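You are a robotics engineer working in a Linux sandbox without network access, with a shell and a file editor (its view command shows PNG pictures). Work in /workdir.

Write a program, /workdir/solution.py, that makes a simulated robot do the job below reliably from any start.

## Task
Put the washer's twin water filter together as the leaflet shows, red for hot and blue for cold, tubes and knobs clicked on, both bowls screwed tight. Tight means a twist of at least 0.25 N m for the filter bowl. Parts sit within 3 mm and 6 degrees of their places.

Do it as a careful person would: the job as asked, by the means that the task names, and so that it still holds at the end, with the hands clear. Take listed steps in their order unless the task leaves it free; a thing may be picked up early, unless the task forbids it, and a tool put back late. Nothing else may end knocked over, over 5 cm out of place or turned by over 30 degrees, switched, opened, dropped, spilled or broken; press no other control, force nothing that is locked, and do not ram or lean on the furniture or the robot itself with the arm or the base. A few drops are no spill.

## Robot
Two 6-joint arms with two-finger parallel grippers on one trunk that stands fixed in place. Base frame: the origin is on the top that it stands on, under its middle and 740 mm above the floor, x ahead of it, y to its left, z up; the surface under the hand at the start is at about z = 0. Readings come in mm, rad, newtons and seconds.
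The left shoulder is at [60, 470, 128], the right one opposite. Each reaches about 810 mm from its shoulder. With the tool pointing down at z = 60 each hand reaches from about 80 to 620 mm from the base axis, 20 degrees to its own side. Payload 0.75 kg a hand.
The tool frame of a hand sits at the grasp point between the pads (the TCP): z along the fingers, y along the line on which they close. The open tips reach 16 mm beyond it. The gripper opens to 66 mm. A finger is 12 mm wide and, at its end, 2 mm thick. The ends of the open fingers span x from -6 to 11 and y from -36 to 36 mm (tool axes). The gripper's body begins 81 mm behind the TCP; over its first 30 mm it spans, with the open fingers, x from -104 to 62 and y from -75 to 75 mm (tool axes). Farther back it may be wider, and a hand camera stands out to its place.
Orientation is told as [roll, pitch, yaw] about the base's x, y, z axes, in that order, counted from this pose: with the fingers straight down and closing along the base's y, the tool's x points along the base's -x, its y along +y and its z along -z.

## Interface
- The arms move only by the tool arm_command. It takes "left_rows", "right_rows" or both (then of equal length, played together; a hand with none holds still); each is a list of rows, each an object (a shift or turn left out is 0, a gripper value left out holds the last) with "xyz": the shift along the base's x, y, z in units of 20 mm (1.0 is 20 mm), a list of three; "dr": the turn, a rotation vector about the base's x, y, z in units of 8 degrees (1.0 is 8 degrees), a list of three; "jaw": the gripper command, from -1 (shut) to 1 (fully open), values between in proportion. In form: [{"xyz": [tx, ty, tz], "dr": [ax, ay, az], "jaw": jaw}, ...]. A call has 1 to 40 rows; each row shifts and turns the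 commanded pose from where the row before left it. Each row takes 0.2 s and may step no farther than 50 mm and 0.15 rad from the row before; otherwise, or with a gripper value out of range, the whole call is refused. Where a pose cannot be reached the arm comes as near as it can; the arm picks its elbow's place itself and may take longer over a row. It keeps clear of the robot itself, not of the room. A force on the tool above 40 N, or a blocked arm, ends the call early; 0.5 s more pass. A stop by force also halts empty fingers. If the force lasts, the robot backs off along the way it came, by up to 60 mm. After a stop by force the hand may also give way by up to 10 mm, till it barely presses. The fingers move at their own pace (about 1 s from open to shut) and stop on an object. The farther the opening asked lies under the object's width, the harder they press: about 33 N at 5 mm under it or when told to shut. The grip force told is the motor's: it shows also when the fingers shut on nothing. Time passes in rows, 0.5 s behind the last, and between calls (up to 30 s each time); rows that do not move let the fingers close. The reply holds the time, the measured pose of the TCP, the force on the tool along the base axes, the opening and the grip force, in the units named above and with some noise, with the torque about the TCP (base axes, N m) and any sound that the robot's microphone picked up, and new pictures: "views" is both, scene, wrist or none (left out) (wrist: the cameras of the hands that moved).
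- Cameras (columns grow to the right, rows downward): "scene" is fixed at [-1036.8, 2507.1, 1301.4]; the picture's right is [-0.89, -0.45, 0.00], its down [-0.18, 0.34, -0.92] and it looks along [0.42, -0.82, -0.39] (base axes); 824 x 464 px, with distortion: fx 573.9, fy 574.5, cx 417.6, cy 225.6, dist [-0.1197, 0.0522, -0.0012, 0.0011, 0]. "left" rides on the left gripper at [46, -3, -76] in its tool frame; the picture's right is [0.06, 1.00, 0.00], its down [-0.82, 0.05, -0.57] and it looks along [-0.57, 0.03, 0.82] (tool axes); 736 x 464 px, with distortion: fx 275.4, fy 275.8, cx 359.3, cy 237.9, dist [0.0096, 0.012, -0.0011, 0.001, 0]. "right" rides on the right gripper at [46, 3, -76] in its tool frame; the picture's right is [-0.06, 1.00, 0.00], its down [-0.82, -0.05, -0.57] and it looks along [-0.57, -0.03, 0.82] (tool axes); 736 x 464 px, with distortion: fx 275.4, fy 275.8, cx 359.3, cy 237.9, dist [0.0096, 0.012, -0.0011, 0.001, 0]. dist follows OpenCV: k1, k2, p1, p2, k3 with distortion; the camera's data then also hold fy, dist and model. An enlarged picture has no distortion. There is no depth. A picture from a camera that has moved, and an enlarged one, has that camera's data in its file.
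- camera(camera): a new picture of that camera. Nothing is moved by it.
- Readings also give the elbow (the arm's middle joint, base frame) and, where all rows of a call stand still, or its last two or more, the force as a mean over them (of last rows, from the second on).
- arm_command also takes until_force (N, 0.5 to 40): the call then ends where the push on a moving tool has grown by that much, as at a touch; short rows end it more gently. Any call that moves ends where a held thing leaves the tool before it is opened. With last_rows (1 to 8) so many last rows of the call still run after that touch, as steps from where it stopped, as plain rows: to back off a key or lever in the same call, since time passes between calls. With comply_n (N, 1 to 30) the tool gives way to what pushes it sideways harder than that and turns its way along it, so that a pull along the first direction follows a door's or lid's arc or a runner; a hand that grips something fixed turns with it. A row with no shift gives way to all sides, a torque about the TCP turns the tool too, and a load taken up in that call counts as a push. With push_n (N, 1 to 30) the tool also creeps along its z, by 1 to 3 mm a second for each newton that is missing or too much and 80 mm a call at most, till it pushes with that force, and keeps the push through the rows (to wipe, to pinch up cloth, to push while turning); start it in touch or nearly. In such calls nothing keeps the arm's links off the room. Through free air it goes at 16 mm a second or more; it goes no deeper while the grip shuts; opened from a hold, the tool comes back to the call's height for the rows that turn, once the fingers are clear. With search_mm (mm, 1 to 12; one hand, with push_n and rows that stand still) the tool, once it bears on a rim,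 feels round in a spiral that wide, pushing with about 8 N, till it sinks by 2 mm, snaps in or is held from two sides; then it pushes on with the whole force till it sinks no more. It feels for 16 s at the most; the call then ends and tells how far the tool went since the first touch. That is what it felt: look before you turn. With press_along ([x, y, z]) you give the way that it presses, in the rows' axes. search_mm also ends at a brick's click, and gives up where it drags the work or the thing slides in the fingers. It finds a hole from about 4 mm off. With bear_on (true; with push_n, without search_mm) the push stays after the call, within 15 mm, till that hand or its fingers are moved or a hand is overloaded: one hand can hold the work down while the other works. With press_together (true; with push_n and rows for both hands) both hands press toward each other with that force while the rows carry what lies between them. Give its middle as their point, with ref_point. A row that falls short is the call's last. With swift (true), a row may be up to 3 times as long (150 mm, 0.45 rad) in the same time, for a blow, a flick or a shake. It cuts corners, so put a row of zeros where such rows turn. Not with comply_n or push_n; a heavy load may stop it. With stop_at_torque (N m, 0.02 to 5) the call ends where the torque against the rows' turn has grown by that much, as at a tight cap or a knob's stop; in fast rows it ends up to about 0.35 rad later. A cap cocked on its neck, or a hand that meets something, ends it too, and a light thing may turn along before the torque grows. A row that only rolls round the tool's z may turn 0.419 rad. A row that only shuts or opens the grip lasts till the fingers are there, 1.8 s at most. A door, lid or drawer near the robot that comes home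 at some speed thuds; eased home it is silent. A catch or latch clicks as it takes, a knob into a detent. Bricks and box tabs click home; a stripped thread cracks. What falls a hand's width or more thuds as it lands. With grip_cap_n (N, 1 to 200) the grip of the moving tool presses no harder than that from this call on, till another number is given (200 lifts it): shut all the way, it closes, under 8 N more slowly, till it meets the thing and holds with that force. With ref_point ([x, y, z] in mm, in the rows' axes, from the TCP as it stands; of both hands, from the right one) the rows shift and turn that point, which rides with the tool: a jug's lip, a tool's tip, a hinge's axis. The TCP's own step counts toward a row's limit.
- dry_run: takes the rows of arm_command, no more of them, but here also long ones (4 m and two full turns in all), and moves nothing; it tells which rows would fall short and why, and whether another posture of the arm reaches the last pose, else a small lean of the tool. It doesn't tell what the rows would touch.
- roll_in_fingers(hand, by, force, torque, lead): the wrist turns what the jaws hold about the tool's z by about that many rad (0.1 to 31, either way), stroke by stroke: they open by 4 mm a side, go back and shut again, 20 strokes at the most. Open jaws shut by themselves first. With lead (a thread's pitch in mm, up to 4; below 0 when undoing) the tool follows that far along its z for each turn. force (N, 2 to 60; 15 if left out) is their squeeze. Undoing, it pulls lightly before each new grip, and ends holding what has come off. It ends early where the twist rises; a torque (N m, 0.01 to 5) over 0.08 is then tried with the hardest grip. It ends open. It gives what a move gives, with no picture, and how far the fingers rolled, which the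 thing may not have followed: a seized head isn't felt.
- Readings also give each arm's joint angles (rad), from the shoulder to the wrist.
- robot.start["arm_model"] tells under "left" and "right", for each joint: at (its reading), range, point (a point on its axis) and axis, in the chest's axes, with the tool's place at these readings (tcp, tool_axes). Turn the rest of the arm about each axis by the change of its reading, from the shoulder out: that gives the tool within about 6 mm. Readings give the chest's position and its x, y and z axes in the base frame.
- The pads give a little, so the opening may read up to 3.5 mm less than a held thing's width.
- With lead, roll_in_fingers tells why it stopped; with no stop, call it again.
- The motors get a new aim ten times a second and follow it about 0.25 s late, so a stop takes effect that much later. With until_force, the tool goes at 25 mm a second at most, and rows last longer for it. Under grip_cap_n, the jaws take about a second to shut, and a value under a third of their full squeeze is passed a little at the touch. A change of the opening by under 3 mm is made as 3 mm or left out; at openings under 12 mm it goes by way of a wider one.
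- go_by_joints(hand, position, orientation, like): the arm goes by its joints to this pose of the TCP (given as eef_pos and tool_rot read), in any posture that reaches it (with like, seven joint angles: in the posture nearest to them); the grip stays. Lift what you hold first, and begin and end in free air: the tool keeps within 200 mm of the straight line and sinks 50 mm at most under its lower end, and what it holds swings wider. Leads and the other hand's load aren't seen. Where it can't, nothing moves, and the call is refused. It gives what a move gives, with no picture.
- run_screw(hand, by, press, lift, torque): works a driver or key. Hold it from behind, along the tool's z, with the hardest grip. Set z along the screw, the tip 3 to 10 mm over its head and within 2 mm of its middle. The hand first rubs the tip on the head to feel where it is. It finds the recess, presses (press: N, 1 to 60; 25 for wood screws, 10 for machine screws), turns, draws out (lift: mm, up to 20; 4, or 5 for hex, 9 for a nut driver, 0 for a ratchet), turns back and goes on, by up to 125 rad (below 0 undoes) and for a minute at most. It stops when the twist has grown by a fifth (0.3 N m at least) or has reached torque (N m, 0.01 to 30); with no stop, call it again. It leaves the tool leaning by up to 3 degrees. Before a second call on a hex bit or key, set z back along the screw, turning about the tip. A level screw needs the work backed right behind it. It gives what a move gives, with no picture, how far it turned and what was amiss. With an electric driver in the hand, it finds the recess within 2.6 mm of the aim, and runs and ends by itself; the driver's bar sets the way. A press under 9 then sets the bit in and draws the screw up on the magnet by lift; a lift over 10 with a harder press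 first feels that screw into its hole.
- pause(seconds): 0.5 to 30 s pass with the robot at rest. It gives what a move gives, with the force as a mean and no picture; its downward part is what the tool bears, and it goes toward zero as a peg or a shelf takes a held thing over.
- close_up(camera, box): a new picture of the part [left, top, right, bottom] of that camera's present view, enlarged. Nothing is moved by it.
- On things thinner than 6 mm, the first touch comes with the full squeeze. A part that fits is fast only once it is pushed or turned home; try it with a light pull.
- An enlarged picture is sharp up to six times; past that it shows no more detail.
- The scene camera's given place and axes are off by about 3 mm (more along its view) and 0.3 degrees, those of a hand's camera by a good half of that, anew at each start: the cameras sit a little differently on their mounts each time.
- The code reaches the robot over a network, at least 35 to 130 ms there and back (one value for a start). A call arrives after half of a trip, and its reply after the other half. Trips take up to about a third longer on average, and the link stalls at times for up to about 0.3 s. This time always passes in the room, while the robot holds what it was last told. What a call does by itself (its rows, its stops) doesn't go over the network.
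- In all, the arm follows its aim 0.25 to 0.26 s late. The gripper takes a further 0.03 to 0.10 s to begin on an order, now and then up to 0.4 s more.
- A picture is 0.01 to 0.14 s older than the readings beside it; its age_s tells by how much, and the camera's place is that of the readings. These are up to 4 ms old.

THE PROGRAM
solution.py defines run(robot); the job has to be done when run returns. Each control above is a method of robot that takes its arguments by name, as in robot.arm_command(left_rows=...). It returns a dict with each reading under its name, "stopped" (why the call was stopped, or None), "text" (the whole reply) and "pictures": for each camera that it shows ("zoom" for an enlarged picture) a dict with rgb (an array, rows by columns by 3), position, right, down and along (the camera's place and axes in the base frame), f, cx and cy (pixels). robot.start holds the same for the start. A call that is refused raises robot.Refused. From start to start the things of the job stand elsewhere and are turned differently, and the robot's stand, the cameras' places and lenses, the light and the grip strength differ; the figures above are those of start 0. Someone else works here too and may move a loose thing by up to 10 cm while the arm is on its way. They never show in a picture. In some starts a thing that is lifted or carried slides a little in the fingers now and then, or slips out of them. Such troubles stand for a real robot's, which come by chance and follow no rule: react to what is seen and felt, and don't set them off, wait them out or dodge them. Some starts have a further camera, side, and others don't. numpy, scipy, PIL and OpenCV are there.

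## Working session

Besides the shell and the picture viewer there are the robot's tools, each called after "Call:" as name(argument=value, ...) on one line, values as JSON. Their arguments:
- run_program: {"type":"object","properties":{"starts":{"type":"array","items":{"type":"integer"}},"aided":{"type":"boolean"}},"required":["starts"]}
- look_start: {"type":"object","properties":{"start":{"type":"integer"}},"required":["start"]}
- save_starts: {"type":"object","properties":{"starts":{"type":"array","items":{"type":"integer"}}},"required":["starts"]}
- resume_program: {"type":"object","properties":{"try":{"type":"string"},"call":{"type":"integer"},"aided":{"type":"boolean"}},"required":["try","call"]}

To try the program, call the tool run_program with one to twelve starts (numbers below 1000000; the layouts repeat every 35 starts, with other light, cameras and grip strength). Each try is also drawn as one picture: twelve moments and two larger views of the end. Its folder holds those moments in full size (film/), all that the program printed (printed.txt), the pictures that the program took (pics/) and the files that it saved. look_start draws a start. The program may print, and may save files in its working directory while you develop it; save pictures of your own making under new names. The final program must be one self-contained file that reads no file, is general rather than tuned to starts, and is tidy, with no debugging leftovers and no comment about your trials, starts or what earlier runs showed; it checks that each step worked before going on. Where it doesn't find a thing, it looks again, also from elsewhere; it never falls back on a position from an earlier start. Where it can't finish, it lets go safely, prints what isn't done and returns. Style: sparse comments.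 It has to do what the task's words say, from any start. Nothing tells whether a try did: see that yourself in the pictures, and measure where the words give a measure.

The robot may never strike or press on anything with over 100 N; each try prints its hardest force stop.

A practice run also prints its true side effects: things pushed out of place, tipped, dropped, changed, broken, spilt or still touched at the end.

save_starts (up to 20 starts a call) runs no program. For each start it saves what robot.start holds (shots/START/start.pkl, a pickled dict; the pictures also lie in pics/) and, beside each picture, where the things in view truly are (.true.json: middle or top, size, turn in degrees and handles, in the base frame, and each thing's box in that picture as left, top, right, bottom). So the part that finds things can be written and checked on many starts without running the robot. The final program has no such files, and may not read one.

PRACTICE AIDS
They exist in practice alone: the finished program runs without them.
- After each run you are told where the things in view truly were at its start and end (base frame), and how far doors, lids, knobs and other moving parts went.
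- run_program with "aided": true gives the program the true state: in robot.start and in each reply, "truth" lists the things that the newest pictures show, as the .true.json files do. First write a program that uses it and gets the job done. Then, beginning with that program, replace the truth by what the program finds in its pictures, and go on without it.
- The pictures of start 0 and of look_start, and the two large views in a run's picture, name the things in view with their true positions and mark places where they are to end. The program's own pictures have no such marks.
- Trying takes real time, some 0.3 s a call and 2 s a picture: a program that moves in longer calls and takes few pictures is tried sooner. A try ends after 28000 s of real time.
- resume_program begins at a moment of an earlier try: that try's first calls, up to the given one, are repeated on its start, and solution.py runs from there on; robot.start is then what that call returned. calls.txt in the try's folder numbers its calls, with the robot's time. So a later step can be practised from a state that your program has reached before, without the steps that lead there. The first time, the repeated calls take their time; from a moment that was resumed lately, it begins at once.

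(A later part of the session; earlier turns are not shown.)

```bash
cd /workdir && cat src/a_head.py src/d_arm.py src/e_hand.py
```

```text
"""Assembles the twin water filter: seals, tubes, cartridges, bowls, knobs.

The arms' own readings are off by degrees, so everything is measured with the hand cameras:
the manifold serves as a calibration target, and each part is fitted with a model of its outline.
"""
import contextlib
import functools
import itertools
from collections import namedtuple

import cv2
import numpy as np
from scipy.spatial.transform import Rotation

X, Y, Z = np.eye(3)
DOWN = np.diag([-1.0, 1.0, -1.0])
DEG = np.pi / 180


def norm(v):
    return float(np.linalg.norm(v))


def unit(v):
    v = np.asarray(v, float)
    return v / (np.linalg.norm(v, axis=-1, keepdims=True) + 1e-12)


def rot(v):
    return cv2.Rodrigues(np.asarray(v, float))[0]


def rotvec(R):
    w = np.array([R[2, 1] - R[1, 2], R[0, 2] - R[2, 0], R[1, 0] - R[0, 1]]) / 2
    if np.trace(R) < -0.9:
        return cv2.Rodrigues(R)[0].ravel()
    return unit(w) * np.arctan2(norm(w), (np.trace(R) - 1) / 2)


def angle(a, b):
    return float(np.arccos(np.clip(unit(a) @ unit(b), -1, 1)))


def turn_onto(a, b):
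    w = np.cross(a, b)
    if norm(w) < 1e-9:
        w = np.cross(a, X if abs(a[0]) < 0.9 else Y)
    return rot(unit(w) * angle(a, b))


def flat(v):
    return np.array([v[0], v[1], 0.0])


def frame(R=np.eye(3), p=(0, 0, 0)):
    T = np.eye(4)
    T[:3, :3], T[:3, 3] = R, p
    return T


def inv(T):
    return frame(T[:3, :3].T, -T[:3, :3].T @ T[:3, 3])


def apply(T, P):
    return np.asarray(P, float) @ T[:3, :3].T + T[:3, 3]


def shifted(T, d):
    return frame(T[:3, :3], T[:3, 3] + d)


def nudge(d):
    return frame(rot(d[3:]), d[:3])


def offset(T):
    return np.r_[T[:3, 3], rotvec(T[:3, :3])]


def squared(R):
    u, _, vt = np.linalg.svd(R)
    return u @ vt


def spread(*sigmas):
    """Information matrix from three shifts in mm and three turns in degrees."""
    return np.diag(1 / (np.array(sigmas, float) * [1, 1, 1, DEG, DEG, DEG]) ** 2)



def grid(*axes):
    return np.stack(np.meshgrid(*axes), -1).reshape(-1, len(axes))


def about(T, information):
    """Information on small moves of the frame T, as information on moves of the frame that T is given in."""
    R, p = T[:3, :3], T[:3, 3]
    A = np.block([[R.T, R.T @ np.cross(np.eye(3), p).T], [np.zeros((3, 3)), R.T]])
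    return A.T @ information @ A


class Arm:
    """Six joints: waist, shoulder, elbow, forearm roll, wrist pitch and hand roll."""

    LOW = np.array([-2.6, -1.65, 0.55, -2.3, 0.35, -2.9])
    HIGH = np.array([2.6, 1.13, 2.9, 2.3, 2.08, 2.9])

    def __init__(self, model, chest):
        point = np.array(model["point"]) + chest
        self.shoulder = point[1]
        self.upper, self.fore = norm(point[3] - point[1]), norm(point[5] - point[3])
        self.hand = norm(np.array(model["tcp"]) + chest - point[5])
        side = np.sign(model["axis"][0][2])
        self.signs = np.array([side, 1, 1, side, 1, side])
        ahead, _, up = (point[3] - point[1]) @ rot(Z * side * model["at"][0])
        self.crook = np.arctan2(ahead, up) - model["at"][1]

    def links(self, q):
        """The elbow, the wrist and the tool's frame."""
        waist = rot(Z * q[0])
        forearm = waist @ rot(Y * (q[1] + q[2]))
        elbow = self.shoulder + waist @ [np.sin(q[1] + self.crook), 0, np.cos(q[1] + self.crook)] * self.upper
        wrist = elbow + forearm[:, 2] * self.fore
        R = forearm @ rot(Z * q[3]) @ rot(Y * q[4]) @ rot(Z * q[5])
        return elbow, wrist, frame(R, wrist + R[:, 2] * self.hand)

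    def pose(self, q):
        return self.links(q)[2]

    def solve(self, T, slack=0.0):
        """The joint angles for a tool pose, or None where it lies out of comfortable reach."""
        d = T[:3, 3] - T[:3, 2] * self.hand - self.shoulder
        a, b, c = self.upper, self.fore, norm(d)
        if not 120 < c < a + b:
            return None
        waist = np.arctan2(d[1], d[0])
        lean = angle(d, Z) - np.arccos((a * a + c * c - b * b) / (2 * a * c))
        bend = np.arccos((c * c - a * a - b * b) / (2 * a * b))
        R = (rot(Z * waist) @ rot(Y * (lean + bend))).T @ T[:3, :3]
        q = np.array([waist, lean - self.crook, bend + self.crook, np.arctan2(R[1, 2], R[0, 2]),
                      np.arccos(np.clip(R[2, 2], -1, 1)), np.arctan2(R[2, 1], -R[2, 0])])
        return q if np.all(q > self.LOW - slack) and np.all(q < self.HIGH + slack) else None


class Calibration:
    """Kalman filter over the manifold's place and each arm's joint errors: a lasting part and a passing one."""

    LASTING = np.array([0.03, 0.02, 0.025, 0.04, 0.045, 0.04])
    PASSING = np.array([0.0025, 0.002, 0.003, 0.004, 0.004, 0.005])

    def __init__(self):
        self.state = np.zeros(27)
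        self.cover = np.diag(np.r_[self.LASTING, self.PASSING, self.LASTING, self.PASSING, 0, 0, 0] ** 2)

    def errors(self, index, state=None):
        state = self.state if state is None else state
        return state[12 * index:12 * index + 12].reshape(2, 6).sum(0)

    def lasting(self, index):
        return self.state[12 * index:12 * index + 6]

    def manifold(self, state=None):
        x, y, yaw = (self.state if state is None else state)[24:]
        return frame(rot(Z * yaw), (x, y, 0))

    def place_manifold(self, pose):
        self.state[24:] = pose[0, 3], pose[1, 3], np.arctan2(pose[1, 0], pose[0, 0])
        self.cover[24:], self.cover[:, 24:] = 0, 0
        self.cover[24:, 24:] = np.diag([50.0, 50.0, 0.3]) ** 2

    def travelled(self, index, way):
        kept, part = np.exp(-norm(way) / 0.3), slice(12 * index + 6, 12 * index + 12)
        self.state[part] *= kept
        self.cover[part] *= kept
        self.cover[:, part] *= kept
        self.cover[part, part] += np.diag(self.PASSING ** 2 * (1 - kept ** 2) + 0.0005 ** 2)
        self.cover[24:, 24:] += np.diag([0.1, 0.1, 0.0005]) ** 2

    def observe(self, index, camera_at, fit):
        """Takes in a fit of the manifold; False, with nothing changed, where it is too far from the forecast."""
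        def miss(state):
            return offset(inv(fit.pose) @ inv(camera_at(self.errors(index, state))) @ self.manifold(state))

        noise = np.linalg.inv(fit.information + spread(30, 30, 30, 10, 10, 10))
        noise += np.linalg.inv(spread(0.1, 0.1, 0.2, 0.1, 0.1, 0.1))
        state = self.state
        for _ in range(3):
            here = miss(state)
            H = np.transpose([(miss(state + 1e-5 * e) - here) / 1e-5 for e in np.eye(27)])
            surprise = H @ (state - self.state) - here
            weight = np.linalg.inv(H @ self.cover @ H.T + noise)
            gain = self.cover @ H.T @ weight
            state = self.state + gain @ surprise
        self.chi = surprise @ weight @ surprise
        if self.chi > 60:
            return False
        self.state, self.cover = state, self.cover - gain @ H @ self.cover
        self.cover = (self.cover + self.cover.T) / 2
        return True


TABLE = grid(np.arange(0.0, 560, 8), np.arange(-560.0, 561, 8), [0.0])


class Trouble(Exception):
    """A step did not work out; the job looks again and tries anew."""


def between(A, B, t):
    return frame(rot(rotvec(B[:3, :3] @ A[:3, :3].T) * t) @ A[:3, :3], A[:3, 3] + t * (B[:3, 3] - A[:3, 3]))


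def steps(A, B, shift, turn):
    return max(norm(B[:3, 3] - A[:3, 3]) / shift, norm(rotvec(B[:3, :3] @ A[:3, :3].T)) / turn)


def pose_of(picture):
    return frame(squared(np.c_[picture["right"], picture["down"], picture["along"]]), picture["position"])


class Hand:
    """One arm with its gripper and camera. Poses and joint angles are the calibrated ones."""

    # Friction keeps each joint about this far behind its command, whichever way it goes.
    SLACK = np.array([0.002, 0.013, 0.007, 0.004, 0.004, 0.002])

    def __init__(self, robot, name, index, calibration):
        self.robot, self.name, self.index, self.calibration = robot, name, index, calibration
        self.arm = Arm(robot.start["arm_model"][name], np.array(robot.start["chest position"]))
        self.angles, self.load, self.tone, self.gain = None, None, None, 1.0
        self.way, self.lead, self.slack, self.clicked = np.zeros(6), np.zeros(6), self.SLACK, False
        self.take(robot.start)
        picture = robot.start["pictures"][name]
        self.mount = inv(self.pose) @ pose_of(picture)

    def take(self, reply):
        angles = np.array(reply[self.name + "_joint angles"])[[0, 1, 3, 4, 5, 6]] * self.arm.signs
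        if self.angles is not None:
            self.calibration.travelled(self.index, angles - self.angles)
        self.angles, self.opening = angles, reply[self.name + "_grip_width"]
        self.force, self.torque = np.array(reply[self.name + "_force"]), np.array(reply[self.name + "_wrist_torque"])
        self.clicked |= any(line.startswith("heard") and ("snap" in line or "click" in line)
                            for line in reply["text"].splitlines())
        return reply

    @property
    def q(self):
        return self.angles + self.calibration.errors(self.index)

    @property
    def pose(self):
        return self.arm.pose(self.q)

    @property
    def camera(self):
        return self.pose @ self.mount

    def camera_with(self, errors):
        return self.arm.pose(self.angles + errors) @ self.mount

    def command(self, rows, **options):
        for first in range(0, len(rows), 40):
            try:
                reply = self.take(self.robot.arm_command(**{self.name + "_rows": rows[first:first + 40]}, **options))
            except self.robot.Refused as error:
                raise Trouble(str(error)) from error
            if reply["stopped"]:
                break
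        return reply

    def follow(self, path, **options):
        """Runs through joint angles, a row for each, leading every joint by its slack."""
        start, before, errors = self.q, self.way, self.calibration.errors(self.index)
        reached, rows, command = start, [], start - errors + self.lead
        aim = self.arm.pose(command)
        for q in path:
            goes = ((q - reached) * self.way > 0) | (np.abs(q - reached) > 0.0012)
            self.way, reached = np.where(goes, np.sign(q - reached), self.way), np.where(goes, q, reached)
            command = np.where(goes, reached - errors + self.slack * self.way, command)
            last, aim = aim, self.arm.pose(command)
            count = int(steps(last, aim, 49, 0.147)) + 1
            rows += [{"xyz": list((aim[:3, 3] - last[:3, 3]) / 20 / count),
                      "dr": list(rotvec(aim[:3, :3] @ last[:3, :3].T) / (8 * DEG) / count)}] * count
        reply = self.command(rows, **options)
        overshoot = (self.q - reached) * self.way * (self.way * before < 0) * (norm(reached - start) < 0.06)
        self.slack = np.clip(self.slack - 0.3 * overshoot, 0.3 * self.SLACK, 1.3 * self.SLACK)
        trust = 0.5 * np.exp(-norm(reached - start) / 0.2)
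        self.lead = trust * (command - self.angles) + (1 - trust) * self.slack * self.way
        if reply["stopped"]:
            self.way, self.lead = np.zeros(6), np.zeros(6)
            raise Trouble(reply["stopped"])
        return reply

    def ease(self, goal, point, within, tries=8):
        """Closes in on a pose with a point of the tool. Elbow and wrist do the last part, as they move more finely."""
        for _ in range(tries):
            q, here = self.q, apply(self.pose, point)
            miss = apply(goal, point) - here
            if norm(miss * [1, 1, 0.7]) < within:
                break
            if norm(miss) > 7:
                self.slide(goal, 5)
            else:
                effects = np.transpose([apply(self.arm.pose(q + 1e-4 * e), point) - here for e in np.eye(6)[2:5]])
                self.follow([q + np.r_[0, 0, np.linalg.lstsq(effects, 1e-4 * miss, 0.05)[0], 0]])

    def line(self, goal, speed):
        """Joint angles along a straight line, `speed` mm apart."""
        start = self.pose
        count = int(steps(start, goal, speed, 0.12)) + 1
        path = [self.arm.solve(between(start, goal, (k + 1) / count), 0.2) for k in range(count)]
        if any(q is None for q in path):
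            raise Trouble("out of reach")
        return path

    def slide(self, goal, speed=20, **options):
        return self.follow(self.line(goal, speed), **options)

    def rise(self, height):
        """Goes straight up, as far as the arm reaches."""
        poses = [shifted(self.pose, Z * z) for z in np.arange(height, 5, -10)]
        goal = next((T for T in poses if self.arm.solve(T, 0.12) is not None), None)
        if goal is not None:
            self.slide(goal, 12)

    def press(self, force, rows, **options):
        """Creeps straight down till the tool pushes with that force."""
        down = self.arm.pose(self.angles)[:3, :3] @ -self.pose[2, :3]
        reply = self.command([{"xyz": [0, 0, 0]}] * rows, push_n=force, press_along=list(down), **options)
        self.way, self.lead = np.zeros(6), np.zeros(6)
        return reply

    def rest(self):
        return self.command([{"xyz": [0, 0, 0]}] * 4)

    def jaws(self, opening, **options):
        return self.command([{"jaw": float(np.clip(opening / 33 - 1, -1, 1))}], **options)

    def shoot(self):
        """A picture, scaled so that the bare table is (1, 1, 1)."""
        picture = self.command([{"xyz": [0, 0, 0]}], views="wrist")["pictures"][self.name]
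        shot = Shot(picture, self.mount, self.opening)
        table = apply(inv(self.camera), TABLE)
        table = table[shot.shows(table)]
        if len(table) > 100:
            colours = shot.sample(shot.image, shot.project(table)) + 1
            self.tone = np.median(colours, 0) if self.tone is None else self.tone
            ratios = np.log(colours / self.tone)
            bare = np.ptp(ratios, axis=1) < 0.08
            if bare.sum() > 50:
                self.gain = np.exp(np.clip(np.percentile(ratios[bare].mean(1), 60), -0.4, 0.4))
        shot.image /= np.float32(self.tone * self.gain)
        return shot

    def measure_mount(self):
        """Finds the camera's true place on the gripper from the outline of the open fingers."""
        shot = self.shoot()
        shot.free[:] = 1
        fit = shot.align(lambda eye: finger_outline(self.opening), inv(self.mount), spread(2, 2, 2, 0.2, 0.2, 0.2),
                         (20, 12, 6, 3, 2), least=0.03)
        if fit.support > 0.6:
            self.mount = inv(fit.pose)
        return fit.support > 0.6

    def holds(self):
        width = 4.4 if self.load.kind is SEAL else 2 * self.load.kind.radius
        return max(1.5, width - 6) < self.opening < width + 5

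    def sight_load(self, shot, again=False):
        """Measures how the held part sits in the fingers. Again: keeps the last measure unless it has slid."""
        load = self.load
        if not self.holds():
            raise Trouble(f"the {load} is not in the fingers")
        pose = inv(self.mount) @ load.pose
        fit = shot.lock(load.outline, [pose], load.leeway(PINCH, 2.5, 1.5, 3, 2, 4, 2))
        if again:
            same = shot.align(load.outline, pose, spread(*[0.05] * 6), (2,))
            fit = same if same.support > fit.support - 0.2 else fit
        elif fit.support < 0.38:
            swung = [inv(self.mount) @ frame(rot(Y * a * DEG), PINCH + z * Z) @ frame(p=-PINCH) @ load.pose
                     for a, z in grid(range(-45, 46, 15), (-15, 0, 15))]
            wide = shot.lock(load.outline, swung, load.leeway(PINCH, 6, 1.5, 6, 3, 6, 3), tries=20000)
            fit = wide if wide.support > max(fit.support + 0.15, 0.45) else fit
        self.lfit = fit
        seen = fit.support > (0.18 if again else 0.3)
        if seen:
            load.move(self.mount @ fit.pose)
        return seen

    def roll(self, by, pace, **options):
        """Turns the last joint alone, `pace` rad a row."""
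        count = int(abs(by) / pace) + 1
        turn = self.arm.pose(self.angles + self.lead)[:3, 2] * by / count / (8 * DEG)
        reply = self.command([{"dr": list(turn)}] * count, **options)
        if options:
            self.way, self.lead = np.zeros(6), np.zeros(6)
        return reply
```

```bash
cd /workdir && cat src/f_space.py src/f_world.py src/g_bench.py
```

```text
TRUNK = [Solid(np.zeros(3), Z, 50, 85), Solid(70 * Z, unit([-0.3, 0, 1]), 28, 480),
         Solid(np.array([-130.0, 0, 520]), Z, 70, 200)]
PINCH, TIPS = np.array([1.5, 0, 10]), np.array([4, 0, 16.6])


def backed(T, distance):
    return shifted(T, -distance * T[:3, 2])


def rod(a, b, radius):
    return Solid(a, unit(b - a), radius, norm(b - a))


def arm_base(arm):
    foot = flat(arm.shoulder)
    return [Solid(foot, Z, 112, 22), Solid(foot, Z, 72, 170), Box(frame(p=foot - 130 * X), np.array([70, 55, 80]))]


def arm_links(arm, q):
    elbow, wrist, T = arm.links(q)
    return [rod(arm.shoulder, elbow, 50), rod(elbow, wrist, 50), rod(apply(T, 17 * Z), apply(T, -230 * Z), 115)]


def gripper_cloud(opening):
    """Points on the gripper in the tool's frame, each with the radius of a ball around it."""
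    back, along, out, side = grid([0, 6, 13, 21, 30, 40, 52, 65, 80], [0, 0.5, 1], [0, 1], [-1, 1]).T
    fingers = np.c_[(10 + 0.18 * back) * along - (3 + 0.36 * back) * (1 - along),
                    side * (opening / 2 + out * (2.5 + 0.42 * back)), 16.6 - back, 0.04 * back]
    face = grid(np.linspace(-100, 58, 11), np.linspace(-71, 71, 10), [-87], [7])
    camera = grid([46, 64], [-18, 0, 18], [-80], [10])
    housing = grid(np.linspace(-80, 40, 4), [-52, 0, 52], [-112, -145], [28])
    return np.vstack([fingers, face, camera, housing])


def distances(points, obstacle):
    if isinstance(obstacle, Box):
        beyond = np.abs(apply(inv(obstacle.pose), points)) - obstacle.half
    else:
        e = points - obstacle.foot
        z = e @ obstacle.axis
        beyond = np.c_[np.sqrt(np.maximum((e * e).sum(1) - z * z, 0)) - obstacle.radius,
                       np.maximum(-z, z - obstacle.length)]
    return np.sqrt((np.maximum(beyond, 0) ** 2).sum(1)) + np.minimum(beyond.max(1), 0)


class Space:
    """Clearances of one arm, and of what it holds, among obstacles."""

    def __init__(self, arm, obstacles, opening, load=None):
        self.arm, self.obstacles, self.cloud = arm, obstacles, gripper_cloud(opening)
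        if load is not None:
            self.cloud = np.vstack([self.cloud, np.c_[load, np.zeros(len(load))]])

    def gap(self, q, low=False):
        """The least clearance. Height counts for less than room; in `low` moves only where it runs out."""
        elbow, wrist, T = self.arm.links(q)
        links = np.linspace(wrist, elbow, 8)
        points = np.vstack([apply(T, self.cloud[:, :3]), links])
        radii = np.r_[self.cloud[:, 3], np.full(len(links), 45)]
        least = (points[:, 2] - radii).min()
        least = min(least, 15 + least / 5)
        if low:
            least = 60 if (points[:, 2] - 2.5 * np.minimum(radii, 7) - np.maximum(radii - 7, 0)).min() > 0 else -1
        outer = np.array([distances(np.vstack([apply(T, -60 * Z), links]), o).min() for o in self.obstacles])
        for k in np.argsort(outer):
            if outer[k] - 170 < min(least, 60):
                least = min(least, (distances(points, self.obstacles[k]) - radii).min())
        return least

    def along(self, poses, slack=0.0):
        """The least clearance over low tool poses; -inf if one is out of reach."""
        qs = [self.arm.solve(T, slack) for T in poses]
        if any(q is None for q in qs) or np.ptp(qs, axis=0).max() > 1.5:
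            return -np.inf
        return min(self.gap(q, True) for q in qs)

    def ways_up(self, q):
        T = self.arm.pose(q)
        lifts = [self.arm.solve(shifted(T, Z * height), 0.05) for height in (40, 100, 170)]
        raised = q.copy()
        raised[1:5] = -0.2, 1.55, q[3], np.clip(q[1] + q[2] + q[4] - 1.35, 0.9, 1.9)
        return [q] + [lift for lift in lifts if lift is not None and np.abs(lift - q).max() < 1] + [raised]

    def leg(self, a, b):
        """Samples of a straight leg in joint space: joint angles, clearances, and their spacing in mm."""
        length = norm((b - a) * [520, 480, 380, 220, 220, 110])
        qs = np.linspace(a, b, int(length / 25) + 2)
        return qs, np.array([self.gap(q) for q in qs]), length / (len(qs) - 1)

    def route(self, start, goal, speed):
        """Joint angles for each row of a roomy way, going slowly where it is tight; None if there is none."""
        nodes = self.ways_up(start) + self.ways_up(goal)[::-1]
        best = [(0.0, [])] + [(np.inf, None)] * (len(nodes) - 1)
        for i, k in itertools.combinations(range(len(nodes)), 2):
            if best[i][0] + 100 * norm(nodes[k] - nodes[i]) < min(best[k][0], best[-1][0]):
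                qs, gaps, step = self.leg(nodes[i], nodes[k])
                cost = best[i][0] + 30 + step * np.sum(1 + (np.maximum(40 - gaps[1:], 0) / 12) ** 4)
                if cost < best[k][0] and gaps[1:].min() > min(2, gaps[0]):
                    best[k] = cost, best[i][1] + [(qs, gaps)]
            if i == 0 and k == len(nodes) - 1 and best[k][1] and best[k][1][0][1].min() > 40:
                break
        if best[-1][1] is None:
            return None
        path = []
        for qs, gaps in best[-1][1]:
            poses = [self.arm.pose(q) for q in qs]
            paces = np.clip(np.minimum(gaps[1:], gaps[:-1]), 12, speed)
            rows = np.cumsum([0] + [steps(A, B, pace, pace / 330) for A, B, pace in zip(poses, poses[1:], paces)])
            at = np.interp(np.linspace(0, rows[-1], int(rows[-1]) + 2)[1:], rows, np.linspace(0, 1, len(qs)))
            path += [qs[0] + t * (qs[-1] - qs[0]) for t in at]
        return path


STEPS = [(kind, colour) for kind in (SEAL, TUBE, CARTRIDGE, BOWL, KNOB) for colour in SIDES]


def seat_of(kind, colour):
    return frame(p=(SIDES[colour] * (VALVE if kind is KNOB else HEAD), 0, kind.seat))


def part_for(kind, colour):
    return kind, colour if kind in (CARTRIDGE, KNOB) else None


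class World:
    """What stands on the table, and how it is found in views."""

    def __init__(self):
        self.calibration, self.found_manifold = Calibration(), False
        self.loose, self.fitted, self.leaflet, self.emptied = [], [], [], []

    @property
    def manifold(self):
        return self.calibration.manifold()

    def manifold_bodies(self):
        stems = [Solid(s * VALVE * X, Z, 4, STEM_TOP) for s in (-1, 1)]
        bodies = [moved(self.manifold, solid) for solid in BRASS_SOLIDS + stems]
        return bodies + [Box(self.manifold @ frame(p=5 * Z), np.array([160, 60, 5]))] if self.found_manifold else []

    def parts(self, without=None):
        """All parts and blocks but one, given as a loose thing or as a step."""
        fitted = [Thing(*step, self.manifold @ seat_of(*step)) for step in self.fitted if step != without]
        return fitted + [thing for thing in self.loose if thing is not without]

    def hiding(self, view, thing=None):
        """What may hide a thing, or else the manifold, in the camera's frame."""
        solids = view.robot + [other.solid for other in self.parts(thing) if other.kind not in (BLOCK, SEAL)]
        solids += self.manifold_bodies() if thing else []
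        return [moved(inv(view.camera), solid) for solid in solids if isinstance(solid, Solid)]

    def take_away(self, thing):
        self.loose.remove(thing)
        self.emptied.append(thing.block)

    def missing(self, held):
        """Kind and colour of each thing that should be on the table and has not been found there."""
        wanted = [part_for(*step) for step in STEPS if step not in self.fitted] + [(BLOCK, None)] * 2
        for thing in self.loose + held:
            wanted.remove(part_for(thing.kind, thing.colour))
        return wanted

    def match(self, view, thing, poses, play):
        """Fits a resting thing near one of these poses: its pose, the support, and the share of it in view."""
        guess = Thing(thing.kind, None, poses[0])
        prior = guess.leeway(guess.centre, play, play, 0.7, 0.5, 0.5, 8)
        solids = self.hiding(view, thing)
        solids += [moved(inv(view.camera), thing.block.solid._replace(radius=26))] if thing.block else []
        fit = view.shot.lock(thing.outline, [inv(view.camera) @ pose for pose in poses], prior, solids)
        pose = view.camera @ fit.pose
        rests = abs(pose[2, 3] - guess.pose[2, 3]) < 16 and abs(angle(pose[:3, 2], Z) - angle(guess.axis, Z)) < 0.2
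        return pose, fit.support * rests, fit.seen / len(thing.outline(inv(fit.pose)[:3, 3]).points)

    def shown(self, view, thing):
        """The share of a thing that a view should show."""
        points = apply(inv(view.camera), skin(thing.solid))
        return np.mean(view.shot.shows(points) & ~blocked(np.zeros(3), points, self.hiding(view, thing)))

    def confirm(self, views, thing):
        """Measures a thing in the best views of it and gives their support, NaN if no view should show it."""
        rated = [(self.shown(view, thing), norm(view.camera[:3, 3] - thing.centre), view) for view in views]
        rated = sorted([r for r in rated if r[0] > 0.6 and r[1] < 700], key=lambda r: r[1] / r[0] ** 2)[:3]
        fits = [self.match(view, thing, [thing.pose], 7) for _, _, view in rated]
        good = [pose for pose, support, _ in fits if support > 0.55]
        if good and not thing.block:
            thing.move(good[0])
        return np.median([support for _, support, _ in fits]) if fits else np.nan

    def explain(self, views, view, material, ray, wanted):
        """The wanted thing that accounts best for a patch, with its merit."""
        best, colour = (0.5, None), material if material in PAINTS else None
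        for kind, mark in MARKS[material]:
            for rank, tilt in enumerate(TILTS[kind] if (kind, colour) in wanted else ()):
                poses = list(stances(kind, mark, tilt, view.camera[:3, 3], ray))
                thing, trust = Thing(kind, colour, poses[0]), 0.85 if rank else 1
                if trust < best[0] or any(distances(thing.centre[None], box) < 0 for box in self.leaflet):
                    continue
                thing.pose, support, share = self.match(view, thing, poses, 9)
                if support * min(share + 0.4, 1) > 0.5:
                    best = max(best, (trust * self.confirm(views, thing), thing), key=lambda pair: pair[0])
                LOG.append((material, 0, kind.name, tilt, support, best[0], thing.centre))
        return best

    def candidates(self, views, material, wanted):
        """Things that account for the patches of a material, each with its merit."""
        known = [thing.solid for thing in self.parts()]
        known += [Box(self.manifold @ frame(p=(s * 90, -46, 10)), np.array([63, 15, 1])) for s in (-1, 1)]
        known += [] if material in PAINTS else self.leaflet
        known += self.manifold_bodies() if material in ("wood", "grey") else []
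        seeds, found = [(*patch, view) for view in views for patch in patches(view, material, known)], []
        for distance, ray, view in sorted(seeds, key=lambda seed: seed[0]):
            eye = view.camera[:3, 3]
            explained = [thing.solid._replace(radius=thing.kind.radius + 8) for _, thing in found]
            if not blocked(eye, np.array([eye + 2 * distance * ray]), explained)[0]:
                found += [pair for pair in [self.explain(views, view, material, ray, wanted)] if pair[1]]
        return found

    def adopt(self, found, held):
        for merit, thing in sorted(found, key=lambda pair: -pair[0]):
            thing.merit = merit
            alone = all(norm(thing.centre - other.centre) > 20 for other in self.parts())
            if alone and (thing.kind, thing.colour) in self.missing(held):
                self.loose.append(thing)
            else: LOG.append(('extra', 0, thing.kind.name, 0, merit, 0, thing.centre))

    def update(self, views, held):
        """Measures the known things anew and looks for missing ones. One view alone does not rule a thing out."""
        supports = {thing: self.confirm(views, thing) for thing in self.loose if not thing.block}
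        doubted = [thing for thing in self.loose if supports[thing.block or thing] < 0.4]
        LOG.extend(('confirm', 0, t.kind.name, 0, s, 0, t.centre) for t, s in supports.items())
        self.loose = [thing for thing in self.loose if thing not in doubted]
        for material, marks in MARKS.items():
            wanted = self.missing(held)
            if any((kind, material if material in PAINTS else None) in wanted for kind, _ in marks):
                self.adopt(self.candidates(views, material, wanted), held)
            if material == "wood" and (TUBE, None) in wanted:
                tubes = [Thing(TUBE, None, None, thing) for thing in self.loose
                         if thing.kind is BLOCK and thing not in self.emptied]
                rated = [(self.confirm(views, tube), tube) for tube in tubes]
                LOG.extend(('intube', 0, 'tube', 0, s, 0, t.centre) for s, t in rated)
                self.adopt([pair for pair in rated if pair[0] > 0.3], held)
        if len(views) == 1:
            self.adopt([(0, thing) for thing in doubted if not thing.block], held)
            self.adopt([(0, thing) for thing in doubted if thing.block in self.loose], held)
LOG=[]


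# Places to look from, high over the table: heading from the shoulder, reach, the tool's lean and roll.
VIEWS = [(-45, 240, 0, -45), (-60, 240, 0, 0), (-75, 400, 0, -45), (-60, 240, 0, 45), (-30, 240, 0, 45),
         (-15, 240, 0, -45), (15, 320, 15, -90)]
MORE_VIEWS = [(-90, 240, 0, 45), (-100, 300, 0, 0), (-60, 400, 15, 45), (-45, 440, 20, 0), (-25, 420, 20, -45),
              (-10, 400, 15, 45), (0, 200, -15, 0), (-45, 200, -15, 0), (20, 240, 0, 45)]


class Bench(World):
    """The table with the two hands that look at it and move over it."""

    def __init__(self, robot):
        super().__init__()
        self.hands = [Hand(robot, name, k, self.calibration) for k, name in enumerate(("left", "right"))]
        self.stand = TRUNK + [body for hand in self.hands for body in arm_base(hand.arm)]

    def other(self, hand):
        return self.hands[1 - hand.index]

    def other_arm(self, hand):
        return arm_links(self.other(hand).arm, self.other(hand).q)

    @property
    def held(self):
        return [hand.load for hand in self.hands if hand.load]

    @property
    def holder(self):
        return next((hand for hand in self.hands if hand.load), None)

    def obstacles(self, without=None):
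        return self.stand + self.manifold_bodies() + self.leaflet + [thing.solid for thing in self.parts(without)]

    def space(self, hand, without=None):
        return Space(hand.arm, self.obstacles(without), 66)

    def travel(self, hand, goal):
        q, load = hand.arm.solve(goal, 0.05), hand.load
        space = Space(hand.arm, self.obstacles() + self.other_arm(hand), hand.opening, load and skin(load.solid))
        path = None if q is None else space.route(hand.q, q, 36 if load else 45)
        if path is None:
            raise Trouble("no free way")
        hand.follow(path)

    def park(self, hand):
        goal = frame(DOWN, hand.arm.shoulder + [240, 0, 170])
        if norm(hand.pose[:3, 3] - goal[:3, 3]) > 30:
            self.travel(hand, goal)

    def look(self, hand):
        """A new view, with the hand calibrated on the manifold where that shows; also whether it does."""
        shot = hand.shoot()
        robot = self.stand + self.other_arm(hand) + ([moved(hand.pose, hand.load.solid)] if hand.load else [])
        seen = self.sight_manifold(hand, View(shot, hand.camera, robot))
        return View(shot, hand.camera, robot), seen

    def sight_manifold(self, hand, view):
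        """Calibrates on the manifold. Where it is not as expected, it is sought in the whole picture."""
        def fit_at(pose):
            self.mfit = view.shot.align(manifold_outline, inv(view.camera) @ pose, spread(20, 20, 20, 4, 4, 4),
                                   (12, 9, 6, 4, 3, 2, 2), self.hiding(view), least=0.012)
            return self.mfit

        def observe(fit):
            return self.calibration.observe(hand.index, hand.camera_with, fit)

        if self.found_manifold:
            fit = fit_at(self.manifold)
            if fit.seen < 100 or (fit.support > 0.48 and observe(fit)):
                return fit.seen >= 100
        fitted, self.fitted = self.fitted, []
        fit = fit_at(search_manifold(view))
        self.fitted = fitted
        if fit.support < 0.6 or fit.seen < 150:
            return False
        if not (self.found_manifold and observe(fit)):
            self.calibration.place_manifold(view.camera @ fit.pose)
            self.found_manifold = True
            return observe(fit)
        return True

    def sight(self, view, thing):
        """Measures a loose thing from near by; False if it is not seen there."""
        thing = thing.block or thing
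        prior = thing.leeway(thing.centre, 4, 4, 3, 1.5, 1.5, 4)
        fit = view.shot.lock(thing.outline, [inv(view.camera) @ thing.pose], prior, self.hiding(view, thing))
        self.fit = fit
        if fit.support > 0.4:
            thing.move(view.camera @ fit.pose)
        return fit.support > 0.4

    @staticmethod
    def lookouts(hand, views):
        side = np.sign(hand.arm.shoulder[1])
        for heading, reach, lean, roll in views:
            T = frame(rot(-Y * lean * DEG) @ rot(Z * side * roll * DEG) @ DOWN, (reach, 0, 300))
            yield frame(rot(Z * side * heading * DEG), flat(hand.arm.shoulder)) @ T

    def lookouts_over(self, hand, point):
        """Poses that show the table round a point, with the camera on different sides."""
        reach, space = point - hand.arm.shoulder, self.space(hand)
        for roll in (-70, 0, 70):
            turns = [rot(Z * np.arctan2(reach[1], reach[0])) @ rot(-Y * lean * DEG) @ rot(Z * roll * DEG) @ DOWN
                     for lean in (0, 15, -15, 30, -30, 45)]
            poses = [backed(frame(R, flat(point) + 30 * R[:, 0]), 260) for R in turns]
            yield from [T for T in poses if space.along([T]) > 25][:1]

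    def tour(self, hand, poses):
        """The views from those of the poses that the hand gets to."""
        self.park(self.other(hand))
        taken = []
        for T in poses:
            with contextlib.suppress(Trouble):
                self.travel(hand, T)
                taken.append((hand.angles, self.look(hand)[0]))
        return taken

    def survey(self, views):
        tours = [(hand, self.tour(hand, self.lookouts(hand, views))) for hand in self.hands]
        views = [view._replace(camera=hand.arm.pose(angles + self.calibration.lasting(hand.index)) @ hand.mount)
                 for hand, taken in tours for angles, view in taken]
        self.leaflet = self.leaflet or search_leaflet(views)
        if self.found_manifold:
            self.update(views, self.held)

    def look_over(self, point):
        hand = min(self.hands, key=lambda hand: norm(point - hand.arm.shoulder) - 1000 * bool(hand.load))
        self.update([view for _, view in self.tour(hand, self.lookouts_over(hand, point))], self.held)
```

```bash
cd /workdir && cat src/h_plan.py src/c_parts.py src/c_search.py
```

```text
# `grip` is the tool's pose in the part's frame, `place` the part's pose on the table or, if `final`, on the manifold.
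Plan = namedtuple("Plan", "cost hand thing grip place final")
SPINS = [frame(rot(Z * a)) for a in np.arange(24) * 15 * DEG]


def strain(arm, T, slack):
    """What speaks against a tool pose: a leaning tool, joints near their limits, a stretched arm."""
    q = arm.solve(T, slack) if T[2, 2] < -0.45 and abs(T[2, 1]) < 0.52 else None
    if q is None:
        return np.inf
    margin = np.minimum(q - arm.LOW, arm.HIGH - q)
    cramp = 30 * np.maximum(0.3 - margin, 0).sum() + 80 * max(0.9 - q[2], 0)
    return 12 * angle(T[:3, 2], -Z) ** 2 + 25 * abs(T[2, 1]) + abs(q[5]) + cramp


def easiest(space, options, poses_of, least, ample=22, slack=0.0):
    """The cost and the choice among options (extra cost, tool pose, choice) that leave the least room or more."""
    best = np.inf, None
    ranked = [(extra + strain(space.arm, T, slack), T, choice) for extra, T, choice in options]
    for cost, T, choice in sorted(ranked, key=lambda option: option[0]):
        if cost >= best[0]:
            break
        room = space.along(poses_of(T), slack)
        cost += max(ample - room, 0) ** 2 / 12
        if room > least and cost < best[0]:
            best = cost, choice
    return best


def approach(T):
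    return [T, backed(T, 35), backed(T, 75), shifted(T, 45 * Z)]


class Planner:
    """Chooses a hand and a grip that bring a part to its seat, or else to a handier place on the table."""

    def __init__(self, bench):
        self.bench = bench

    @staticmethod
    def ways_to_hold(kind):
        """Tool poses in the part's frame, all but for a turn about its axis."""
        for tilt in range(-180, 180, 15):
            sideways = 30 < abs(tilt) < 150
            if kind is SEAL:
                pinches = [(0, side * SEAL_WALL, kind.grip - abs(tilt) / 30) for side in (-1, 1) if abs(tilt) <= 30]
            elif sideways:
                pinches = [(0, 0, 14)] if kind is KNOB else [(0, 0, share * kind.length) for share in (0.5, 0.68)]
            else:
                pinches = [(0, 0, kind.grip if abs(tilt) < 90 else max(kind.length - kind.grip, 12))]
            for pinch in pinches:
                between_pads = PINCH * [kind is not BOWL, 1, 1.35 if sideways and kind is TUBE else 1]
                yield frame(rot(Y * tilt * DEG) @ DOWN, pinch) @ frame(p=-between_pads)

    def grips(self, hand, thing):
        """For each way to hold the thing that the hand can take: the cost and the grip."""
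        space, found = self.bench.space(hand, thing), []
        up = Z @ thing.pose[:3, :3]
        level = frame(rot(Z * np.arctan2(up[1], up[0])))
        for hold in self.ways_to_hold(thing.kind):
            grips = [level @ spin @ hold for spin in SPINS]
            cost, grip = easiest(space, [(0, thing.pose @ grip, grip) for grip in grips], approach, 3)
            if grip is not None:
                found.append((cost, grip))
        return sorted(found, key=lambda option: option[0])

    def at_seat(self, hand, kind, colour, grip, without=None):
        """The cost and the part's pose on the manifold, turned the best way, for fitting it with that grip."""
        # A bowl has room to pass over the tube off centre, nearer to the arm.
        low, high = 62 if kind is SEAL else kind.seat + 8, kind.entry + (-12 if kind is BOWL else 10)
        entry = shifted(self.bench.manifold, Z * (high - kind.seat))
        # A seal goes on with the side away from the fingers lowest.
        hook = frame(rot(np.cross(unit(flat(apply(grip, PINCH))), Z) * 12 * DEG * (kind is SEAL)))
        outside = unit([SIDES[colour] * (2 if kind is KNOB else 1), -1, 0])
        options = [(-8 * (seat @ grip)[:3, 0] @ outside, entry @ seat @ grip, seat)
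                   for seat in (seat_of(kind, colour) @ spin @ hook for spin in SPINS)]
        space, slack = self.bench.space(hand, without), 0.1 if hand.load else 0
        return easiest(space, options, lambda T: [T, shifted(T, Z * (low - high))], 2, 14, slack)

    def at_spot(self, hand, thing, grip, place):
        """The same for setting the part down on the table in that pose, or turned about the vertical."""
        spot = frame(p=apply(place, Z * thing.kind.length / 2))
        reach = unit(flat(spot[:3, 3] - hand.arm.shoulder))
        # A lying part is best taken up again with its axis across the line from the shoulder.
        options = [(10 * abs(reach @ pose[:3, 2]), pose @ grip, pose)
                   for pose in (spot @ spin @ inv(spot) @ place for spin in SPINS)]
        return easiest(self.bench.space(hand, thing), options, approach, 5)

    def spots(self, thing, hands):
        """Free places on the table within easy reach of these hands, the best first."""
        points = grid(np.arange(20.0, 500, 20), np.arange(-400.0, 401, 20), [12.0])
        room = np.min([distances(points, obstacle) for obstacle in self.bench.obstacles(thing)], 0) - thing.kind.radius
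        cost = np.maximum(80 - room, 0) ** 2 / 60 + np.where(room < 16, np.inf, 0)
        cost += np.linalg.norm(points - thing.centre, axis=1) / 40
        for hand in hands:
            reach = np.linalg.norm((points - hand.arm.shoulder)[:, :2], axis=1)
            cost += (np.maximum(reach - 450, 0) / 18) ** 2 + (np.maximum(300 - reach, 0) / 18) ** 2
        chosen = []
        for k in np.argsort(cost)[:400]:
            if cost[k] < np.inf and all(norm(flat(points[k]) - other) > 35 for _, other in chosen):
                chosen.append((cost[k], flat(points[k])))
        return chosen[:6]

    def fetch(self, thing, colour):
        """The best plan for a loose thing, or None."""
        return self.plan(thing, colour, {hand: self.grips(hand, thing) for hand in self.bench.hands}, 35, [])

    def carry(self, hand, colour, direct):
        """The best plan for what a hand holds. At worst it is set down as it hangs in the fingers."""
        load = hand.load
        hanging = frame(DOWN) @ load.pose
        hanging = shifted(hanging, -apply(frame(DOWN), load.centre) * [1, 1, 0])
        hanging = shifted(hanging, -Z * skin(Thing(load.kind, None, hanging).solid)[:, 2].min())
        thing = Thing(load.kind, load.colour, hand.pose @ load.pose)
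        plan = self.plan(thing, colour, {hand: [(0, inv(load.pose))]}, 120 * direct, [(400, hanging)])
        if plan is None:
            raise Trouble(f"no room for the {load}")
        return plan

    def plan(self, thing, colour, grips, fair, more_stances):
        """Fits the thing at once if that costs less than `fair`, and not at all if that is 0; else weighs up."""
        kind = thing.kind

        def fitting(grips):
            plans = [Plan(np.inf, *[None] * 5)]
            for hand in grips:
                for cost, grip in grips[hand]:
                    tilt = angle(grip[:3, 2], -Z) / DEG
                    if tilt < kind.lean + 7:
                        more, place = self.at_seat(hand, kind, colour, grip, thing)
                        plans.append(Plan(cost + tilt + more, hand, thing, grip, place, True))
            return min(plans, key=lambda plan: plan.cost)

        best = fitting(grips if fair else {})
        if best.cost < fair:
            return best
        ideal = fitting({hand: [(0, hold) for hold in self.ways_to_hold(kind)] for hand in self.bench.hands})
        lying = [] if kind is SEAL else [(120, frame(rot(Y * np.pi / 2), (-kind.length / 2, 0, kind.radius)))]
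        for (extra, stance), hand in itertools.product([(45, frame())] + lying + more_stances, grips):
            extra += min(ideal.cost, 200)
            spots = self.spots(thing, {hand, ideal.hand or hand}) if extra < best.cost else []
            for (cost, grip), (far, spot) in itertools.product(grips[hand], spots):
                if cost + far + extra < best.cost:
                    more, place = self.at_spot(hand, thing, grip, shifted(self.rolled(stance, grip), spot))
                    plan = Plan(cost + far + extra + more, hand, thing, grip, place, False)
                    best = min(best, plan, key=lambda p: p.cost)
        return best if best.hand else None

    @staticmethod
    def rolled(stance, grip):
        """The stance, turned about the part's axis so that the fingers close level and come from above."""
        level = frame(rot(Z * np.arctan2(grip[0, 1], grip[1, 1])))
        return min((stance @ spin @ level for spin in SPINS[::12]), key=lambda pose: (pose @ grip)[2, 2])


# Each part stands on its own origin, z up as it sits in the filter. It is pinched from above at the height `grip`
# with the force `squeeze`, and fitted with the hand leaning `lean` degrees at most. It meets what it goes over at
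# the height `entry` and ends at `seat`.
Kind = namedtuple("Kind", "name radius length grip squeeze lean entry seat")
SEAL = Kind("seal", 28.8, 9.0, 11.5, 20, 15, 66.0, 40.5)
TUBE = Kind("tube", 8.0, 84.0, 50.0, 200, 15, 56.5, 40.5)
CARTRIDGE = Kind("cartridge", 19.0, 68.0, 56.0, 15, 15, 126.0, 40.5)
BOWL = Kind("bowl", 28.5, 91.0, 72.0, 200, 0, 126.0, 48.5)
KNOB = Kind("knob", 18.0, 21.0, 15.0, 200, 15, 59.0, 46.0)
BLOCK = Kind("block", 35.0, 22.0, *[None] * 5)
PAINTS = {"red": RED, "blue": BLUE}
SEAL_WALL, BORE = 26.6, 8.9


def profile_of(kind, colour):
    own = PAINTS.get(colour, BLACK)
    if kind is SEAL:
        ring = [(24.4, 1), (25.4, 0), (27.8, 0), (28.8, 1), (28.8, 8), (27.8, 9), (25.4, 9), (24.4, 8)]
        return [(r, z, RUBBER) for r, z in ring + ring[:2]]
    if kind is TUBE:
        return [(0, 0, STEEL), (8, 0, STEEL), (8, 78, STEEL), (5, 84, STEEL), (0, 84, None)]
    if kind is CARTRIDGE:
        return [(0, 0, own), (18.8, 0, own), (18.8, 7, None), (18.8, 61, own), (18.8, 67.7, own), (BORE, 67.7, None),
                (BORE, 50, None)]
    if kind is BOWL:
        return [(24, 0, own), (28.7, 0, own), (28.7, 14.3, own), (27.7, 14.3, CLEAR), (27.7, 79.3, CLEAR),
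                (25.8, 88.7, CLEAR), (22.4, 91, CLEAR), (0, 91, None)]
    return [(4, 6, None), (4, 0, own), (8, 0, own), (8, 7.5, own), (17.9, 7.5, own), (17.9, 19, own), (15.9, 21, own),
            (0, 21, None)]


def dot_outline(eye):
    """The rims of the tube's black dots; from near by they tell more than its shiny wall."""
    row, column, a = grid(np.arange(8), np.arange(8), np.arange(6) * np.pi / 3).T
    around = (column + row / 2) * np.pi / 4
    normal = np.c_[np.cos(around), np.sin(around), 0 * a]
    side, middle = np.cross(Z, normal), 7.9 * normal + np.outer(23 + 7 * row, Z)
    outward = np.cos(a)[:, None] * side + np.outer(np.sin(a), Z)
    outline = Outline(middle + 1.5 * outward, np.cross(normal, outward), outward, np.tile(BLACK, (len(a), 1)))
    return subset(outline, (unit(eye - middle) * normal).sum(1) > 0.45 * np.sin(angle(eye - 46 * Z, Z)))


def bore_outline(eye):
    """The lower rim of a cartridge's dark bore, where it shows through the upper one."""
    rim = lathe([(BORE, 5, BLACK), (BORE, 0, BLACK), (19, 0, None)], eye, 1.5)
    crossing = rim.points + (eye - rim.points) * CARTRIDGE.length / max(eye[2], 1)
    return subset(rim, (np.hypot(*crossing[:, :2].T) < BORE - 0.5) & (rim.points[:, 2] == 0))


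class Thing:
    """A part or a block. A tube that stands in a block goes where that goes."""

    def __init__(self, kind, colour, pose, block=None):
        self.kind, self.colour, self.own_pose, self.block = kind, colour, pose, block

    def __str__(self):
        return f"{self.colour or ''} {self.kind.name}".strip()

    @property
    def pose(self):
        return self.block.pose if self.block else self.own_pose

    @pose.setter
    def pose(self, pose):
        self.own_pose, self.block = pose, None

    @property
    def centre(self):
        return apply(self.pose, Z * self.kind.length / 2)

    @property
    def axis(self):
        return self.pose[:3, 2]

    @property
    def solid(self):
        return Solid(self.pose[:3, 3], self.axis, self.kind.radius, self.kind.length)

    def outline(self, eye):
        if self.kind is BLOCK:
            return box_outline(Box(frame(p=11 * Z), np.array([26, 26, 11])), eye, BRASS)
        if self.kind is TUBE and norm(eye - 46 * Z) < 150:
            return dot_outline(eye)
        outline = lathe(profile_of(self.kind, self.colour), eye, 2.0)
        if self.kind is CARTRIDGE:
            return join([outline, bore_outline(eye)])
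        core = {BOWL: [Solid(Z, Z, 26, 84)], KNOB: [Solid(8 * Z, Z, 17, 10)]}.get(self.kind, [])
        return subset(outline, ~blocked(eye, outline.points, core))

    def move(self, pose):
        """Takes on a pose; a round part keeps its turn about its own axis."""
        turn = pose[:3, :3] if self.kind is BLOCK else turn_onto(self.axis, pose[:3, 2]) @ self.pose[:3, :3]
        self.pose = frame(turn, pose[:3, 3])

    def leeway(self, point, *sigmas):
        """A prior on the pose, from shifts along and turns about the outer axes through a point."""
        cover = np.linalg.inv(about(inv(self.pose) @ frame(p=point), spread(*sigmas)))
        cover[5, 5] += (20 * DEG if self.kind is TUBE else 0) ** 2
        return np.linalg.inv(cover)


def ramp(value, low, high):
    return np.clip((value - low) / (high - low), 0, 1)


@functools.lru_cache(20)
def materials(shot):
    """How much each pixel looks like each material, from 0 to 1."""
    r, g, b = cv2.split(cv2.GaussianBlur(shot.image, (0, 0), 0.6) + 0.04)
    light, cool = (r + g + b) / 3, b / r
    around = cv2.morphologyEx(light, cv2.MORPH_CLOSE, np.ones((21, 21), np.uint8))
    red, blue = ramp(r / g, 1.8, 2.3) * ramp(b / g, 0.7, 0.9), ramp(cool, 1.8, 2.3)
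    maps = {"red": red, "blue": blue,
            "brass": ramp(b / g, 0.8, 0.65) * ramp(r / g, 2.0, 1.7),
            "wood": ramp(cool, 0.8, 0.72) * ramp(r / g, 1.08, 1.13) * ramp(r / g, 1.6, 1.45),
            "dark": ramp(light / around, 0.76, 0.66) * ramp(np.abs(np.log(cool / 1.05)), 0.3, 0.2),
            "paper": ramp(cool, 1.04, 1.09) * ramp(cool, 1.24, 1.18) * ramp(light, 0.75, 0.9),
            "grey": ramp(cool, 1.1, 1.2) * (1 - blue),
            "table": ramp(np.abs(np.log(cool)), 0.16, 0.1) * ramp(light, 0.3, 0.42)}
    return {name: np.float32(value * shot.free) for name, value in maps.items()}


# A shot with the camera's pose and the robot's own bodies as they stood.
View = namedtuple("View", "shot camera robot")


def search_manifold(view):
    """The manifold's rough place in the base frame, from a top view of the picture."""
    cell, corner, half = 5.0, np.array([-250.0, -600.0]), 38
    points = apply(inv(view.camera), grid(np.arange(190), np.arange(240), [2]) * cell + np.r_[corner, 0])
    seen = materials(view.shot)
    layers = cv2.merge([seen["red"], seen["blue"], seen["grey"] + seen["brass"] - seen["table"]])
    top = view.shot.sample(cv2.GaussianBlur(layers, (0, 0), 1.5), view.shot.project(points).reshape(240, 190, 2))
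    top *= (points[:, 2] > 20).reshape(240, 190, 1)
    dx, dy = np.meshgrid(*[np.arange(-half, half + 1) * cell] * 2)
    best = (-np.inf, None)
    for yaw in np.arange(0, 360, 4) * DEG:
        u, v = dx * np.cos(yaw) + dy * np.sin(yaw), dy * np.cos(yaw) - dx * np.sin(yaw)
        label = (abs(u) > LABEL[0]) & (abs(u) < LABEL[1]) & (v > LABEL[2]) & (v < LABEL[3])
        plate, rim = (abs(u) < 160) & (abs(v) < 60), (abs(u) < 175) & (abs(v) < 75)
        template = np.dstack([6 * (label & (u < 0)), 6 * (label & (u > 0)), (plate & ~label) - 0.7 * (rim & ~plate)])
        _, score, _, at = cv2.minMaxLoc(cv2.matchTemplate(top, np.float32(template), cv2.TM_CCORR))
        if score > best[0]:
            best = score, frame(rot(Z * yaw), np.r_[corner + (np.array(at) + half) * cell, 0])
    return best[1]


LEAFLET_FACE = frame(rot(-X * 30 * DEG))


def search_leaflet(views):
    """The leaflet with its stand, as a box. It leans back and faces the robot from the far side of the table."""
    u, h = np.linspace(-195, 195, 14), np.linspace(20, 230, 8)
    inner = apply(LEAFLET_FACE, np.r_[grid(u, [0], [8, 25]), grid([-202, -185, 185, 202], [0], h)])
    outer = np.r_[grid(u, [-8, -25], [0]), apply(LEAFLET_FACE, grid([-235, -218, 218, 235], [0], h))]
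    papers = [cv2.GaussianBlur(materials(view.shot)["paper"] - 0.5 * view.shot.free, (0, 0), 2) for view in views]

    def score(x, y, yaw):
        places, total = grid(x, y, [0]), 0
        points = (np.r_[inner, outer] @ rot(Z * yaw).T + places[:, None]).reshape(-1, 3)
        for view, paper in zip(views, papers):
            P = apply(inv(view.camera), points)
            pixels = view.shot.project(P).reshape(len(places), -1, 2)
            total = total + view.shot.sample(paper, pixels) * (P[:, 2] > 20).reshape(len(places), -1)
        total = np.subtract(*np.split(total, 2, axis=1)).mean(1)
        return total.max(), *places[total.argmax(), :2], yaw

    best = max(score(np.arange(280, 680, 20), np.arange(-320, 321, 20), yaw) for yaw in np.arange(-114, -65, 8) * DEG)
    fine = np.arange(-20, 21, 4)
    merit, x, y, yaw = max(score(best[1] + fine, best[2] + fine, best[3] + k * DEG) for k in range(-6, 7))
    middle = frame(rot(Z * yaw), (x, y, 0)) @ LEAFLET_FACE @ frame(p=(0, 145, 153))
    return [Box(middle, np.array([216, 150, 158]))] if merit > 0.5 else []


# For each material: the kinds that show it, with the height along the part of the middle of that patch.
MARKS = {"wood": [(BLOCK, 16)], "red": [(KNOB, 15), (CARTRIDGE, 65)], "blue": [(KNOB, 15), (CARTRIDGE, 65)],
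         "grey": [(BOWL, 52)], "dark": [(SEAL, 5), (TUBE, 45)]}
# The tilts at which each kind can rest, the usual one first.
TILTS = {SEAL: [0], TUBE: [90, 0], CARTRIDGE: [0, 90], BOWL: [90, 0, 180], KNOB: [0, 180, 90, 38], BLOCK: [0]}


def patches(view, material, known):
    """Patches of a material that the known bodies do not explain, by their distance and sight line."""
    shot = view.shot
    clear = shot.clear_of([apply(inv(view.camera), skin(body)) for body in known + view.robot])
    mask = np.uint8(materials(shot)[material] * clear > 0.5)
    _, _, stats, middles = cv2.connectedComponentsWithStats(cv2.morphologyEx(mask, cv2.MORPH_CLOSE, np.ones((3, 3))))
    for pixels, middle in zip(stats[1:, 4], middles[1:]):
        ray = view.camera[:3, :3] @ shot.rays(middle)[0]
        distance = (view.camera[2, 3] - 20) / max(-ray[2], 1e-3)
        x, y, _ = view.camera[:3, 3] + distance * ray
        area = pixels * (distance / shot.focal[0]) ** 2
        if distance < 800 and -130 < x < 700 and abs(y) < 650 and 250 < area < 16000:
            yield distance, ray


def stances(kind, mark, tilt, eye, ray):
    """Poses of a part at rest on the table, tilted by that much, whose mark lies on the sight line."""
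    yaws = range(0, 90, 15) if kind is BLOCK else range(0, 360, 20) if tilt % 180 else [0]
    lowest = np.sin(tilt * DEG) * kind.radius - min(np.cos(tilt * DEG), 0) * kind.length
    for yaw in yaws:
        R = rot(Z * yaw * DEG) @ rot(Y * tilt * DEG)
        yield frame(R, eye + ray * (lowest + mark * R[2, 2] - eye[2]) / ray[2] - mark * R[:, 2])
```

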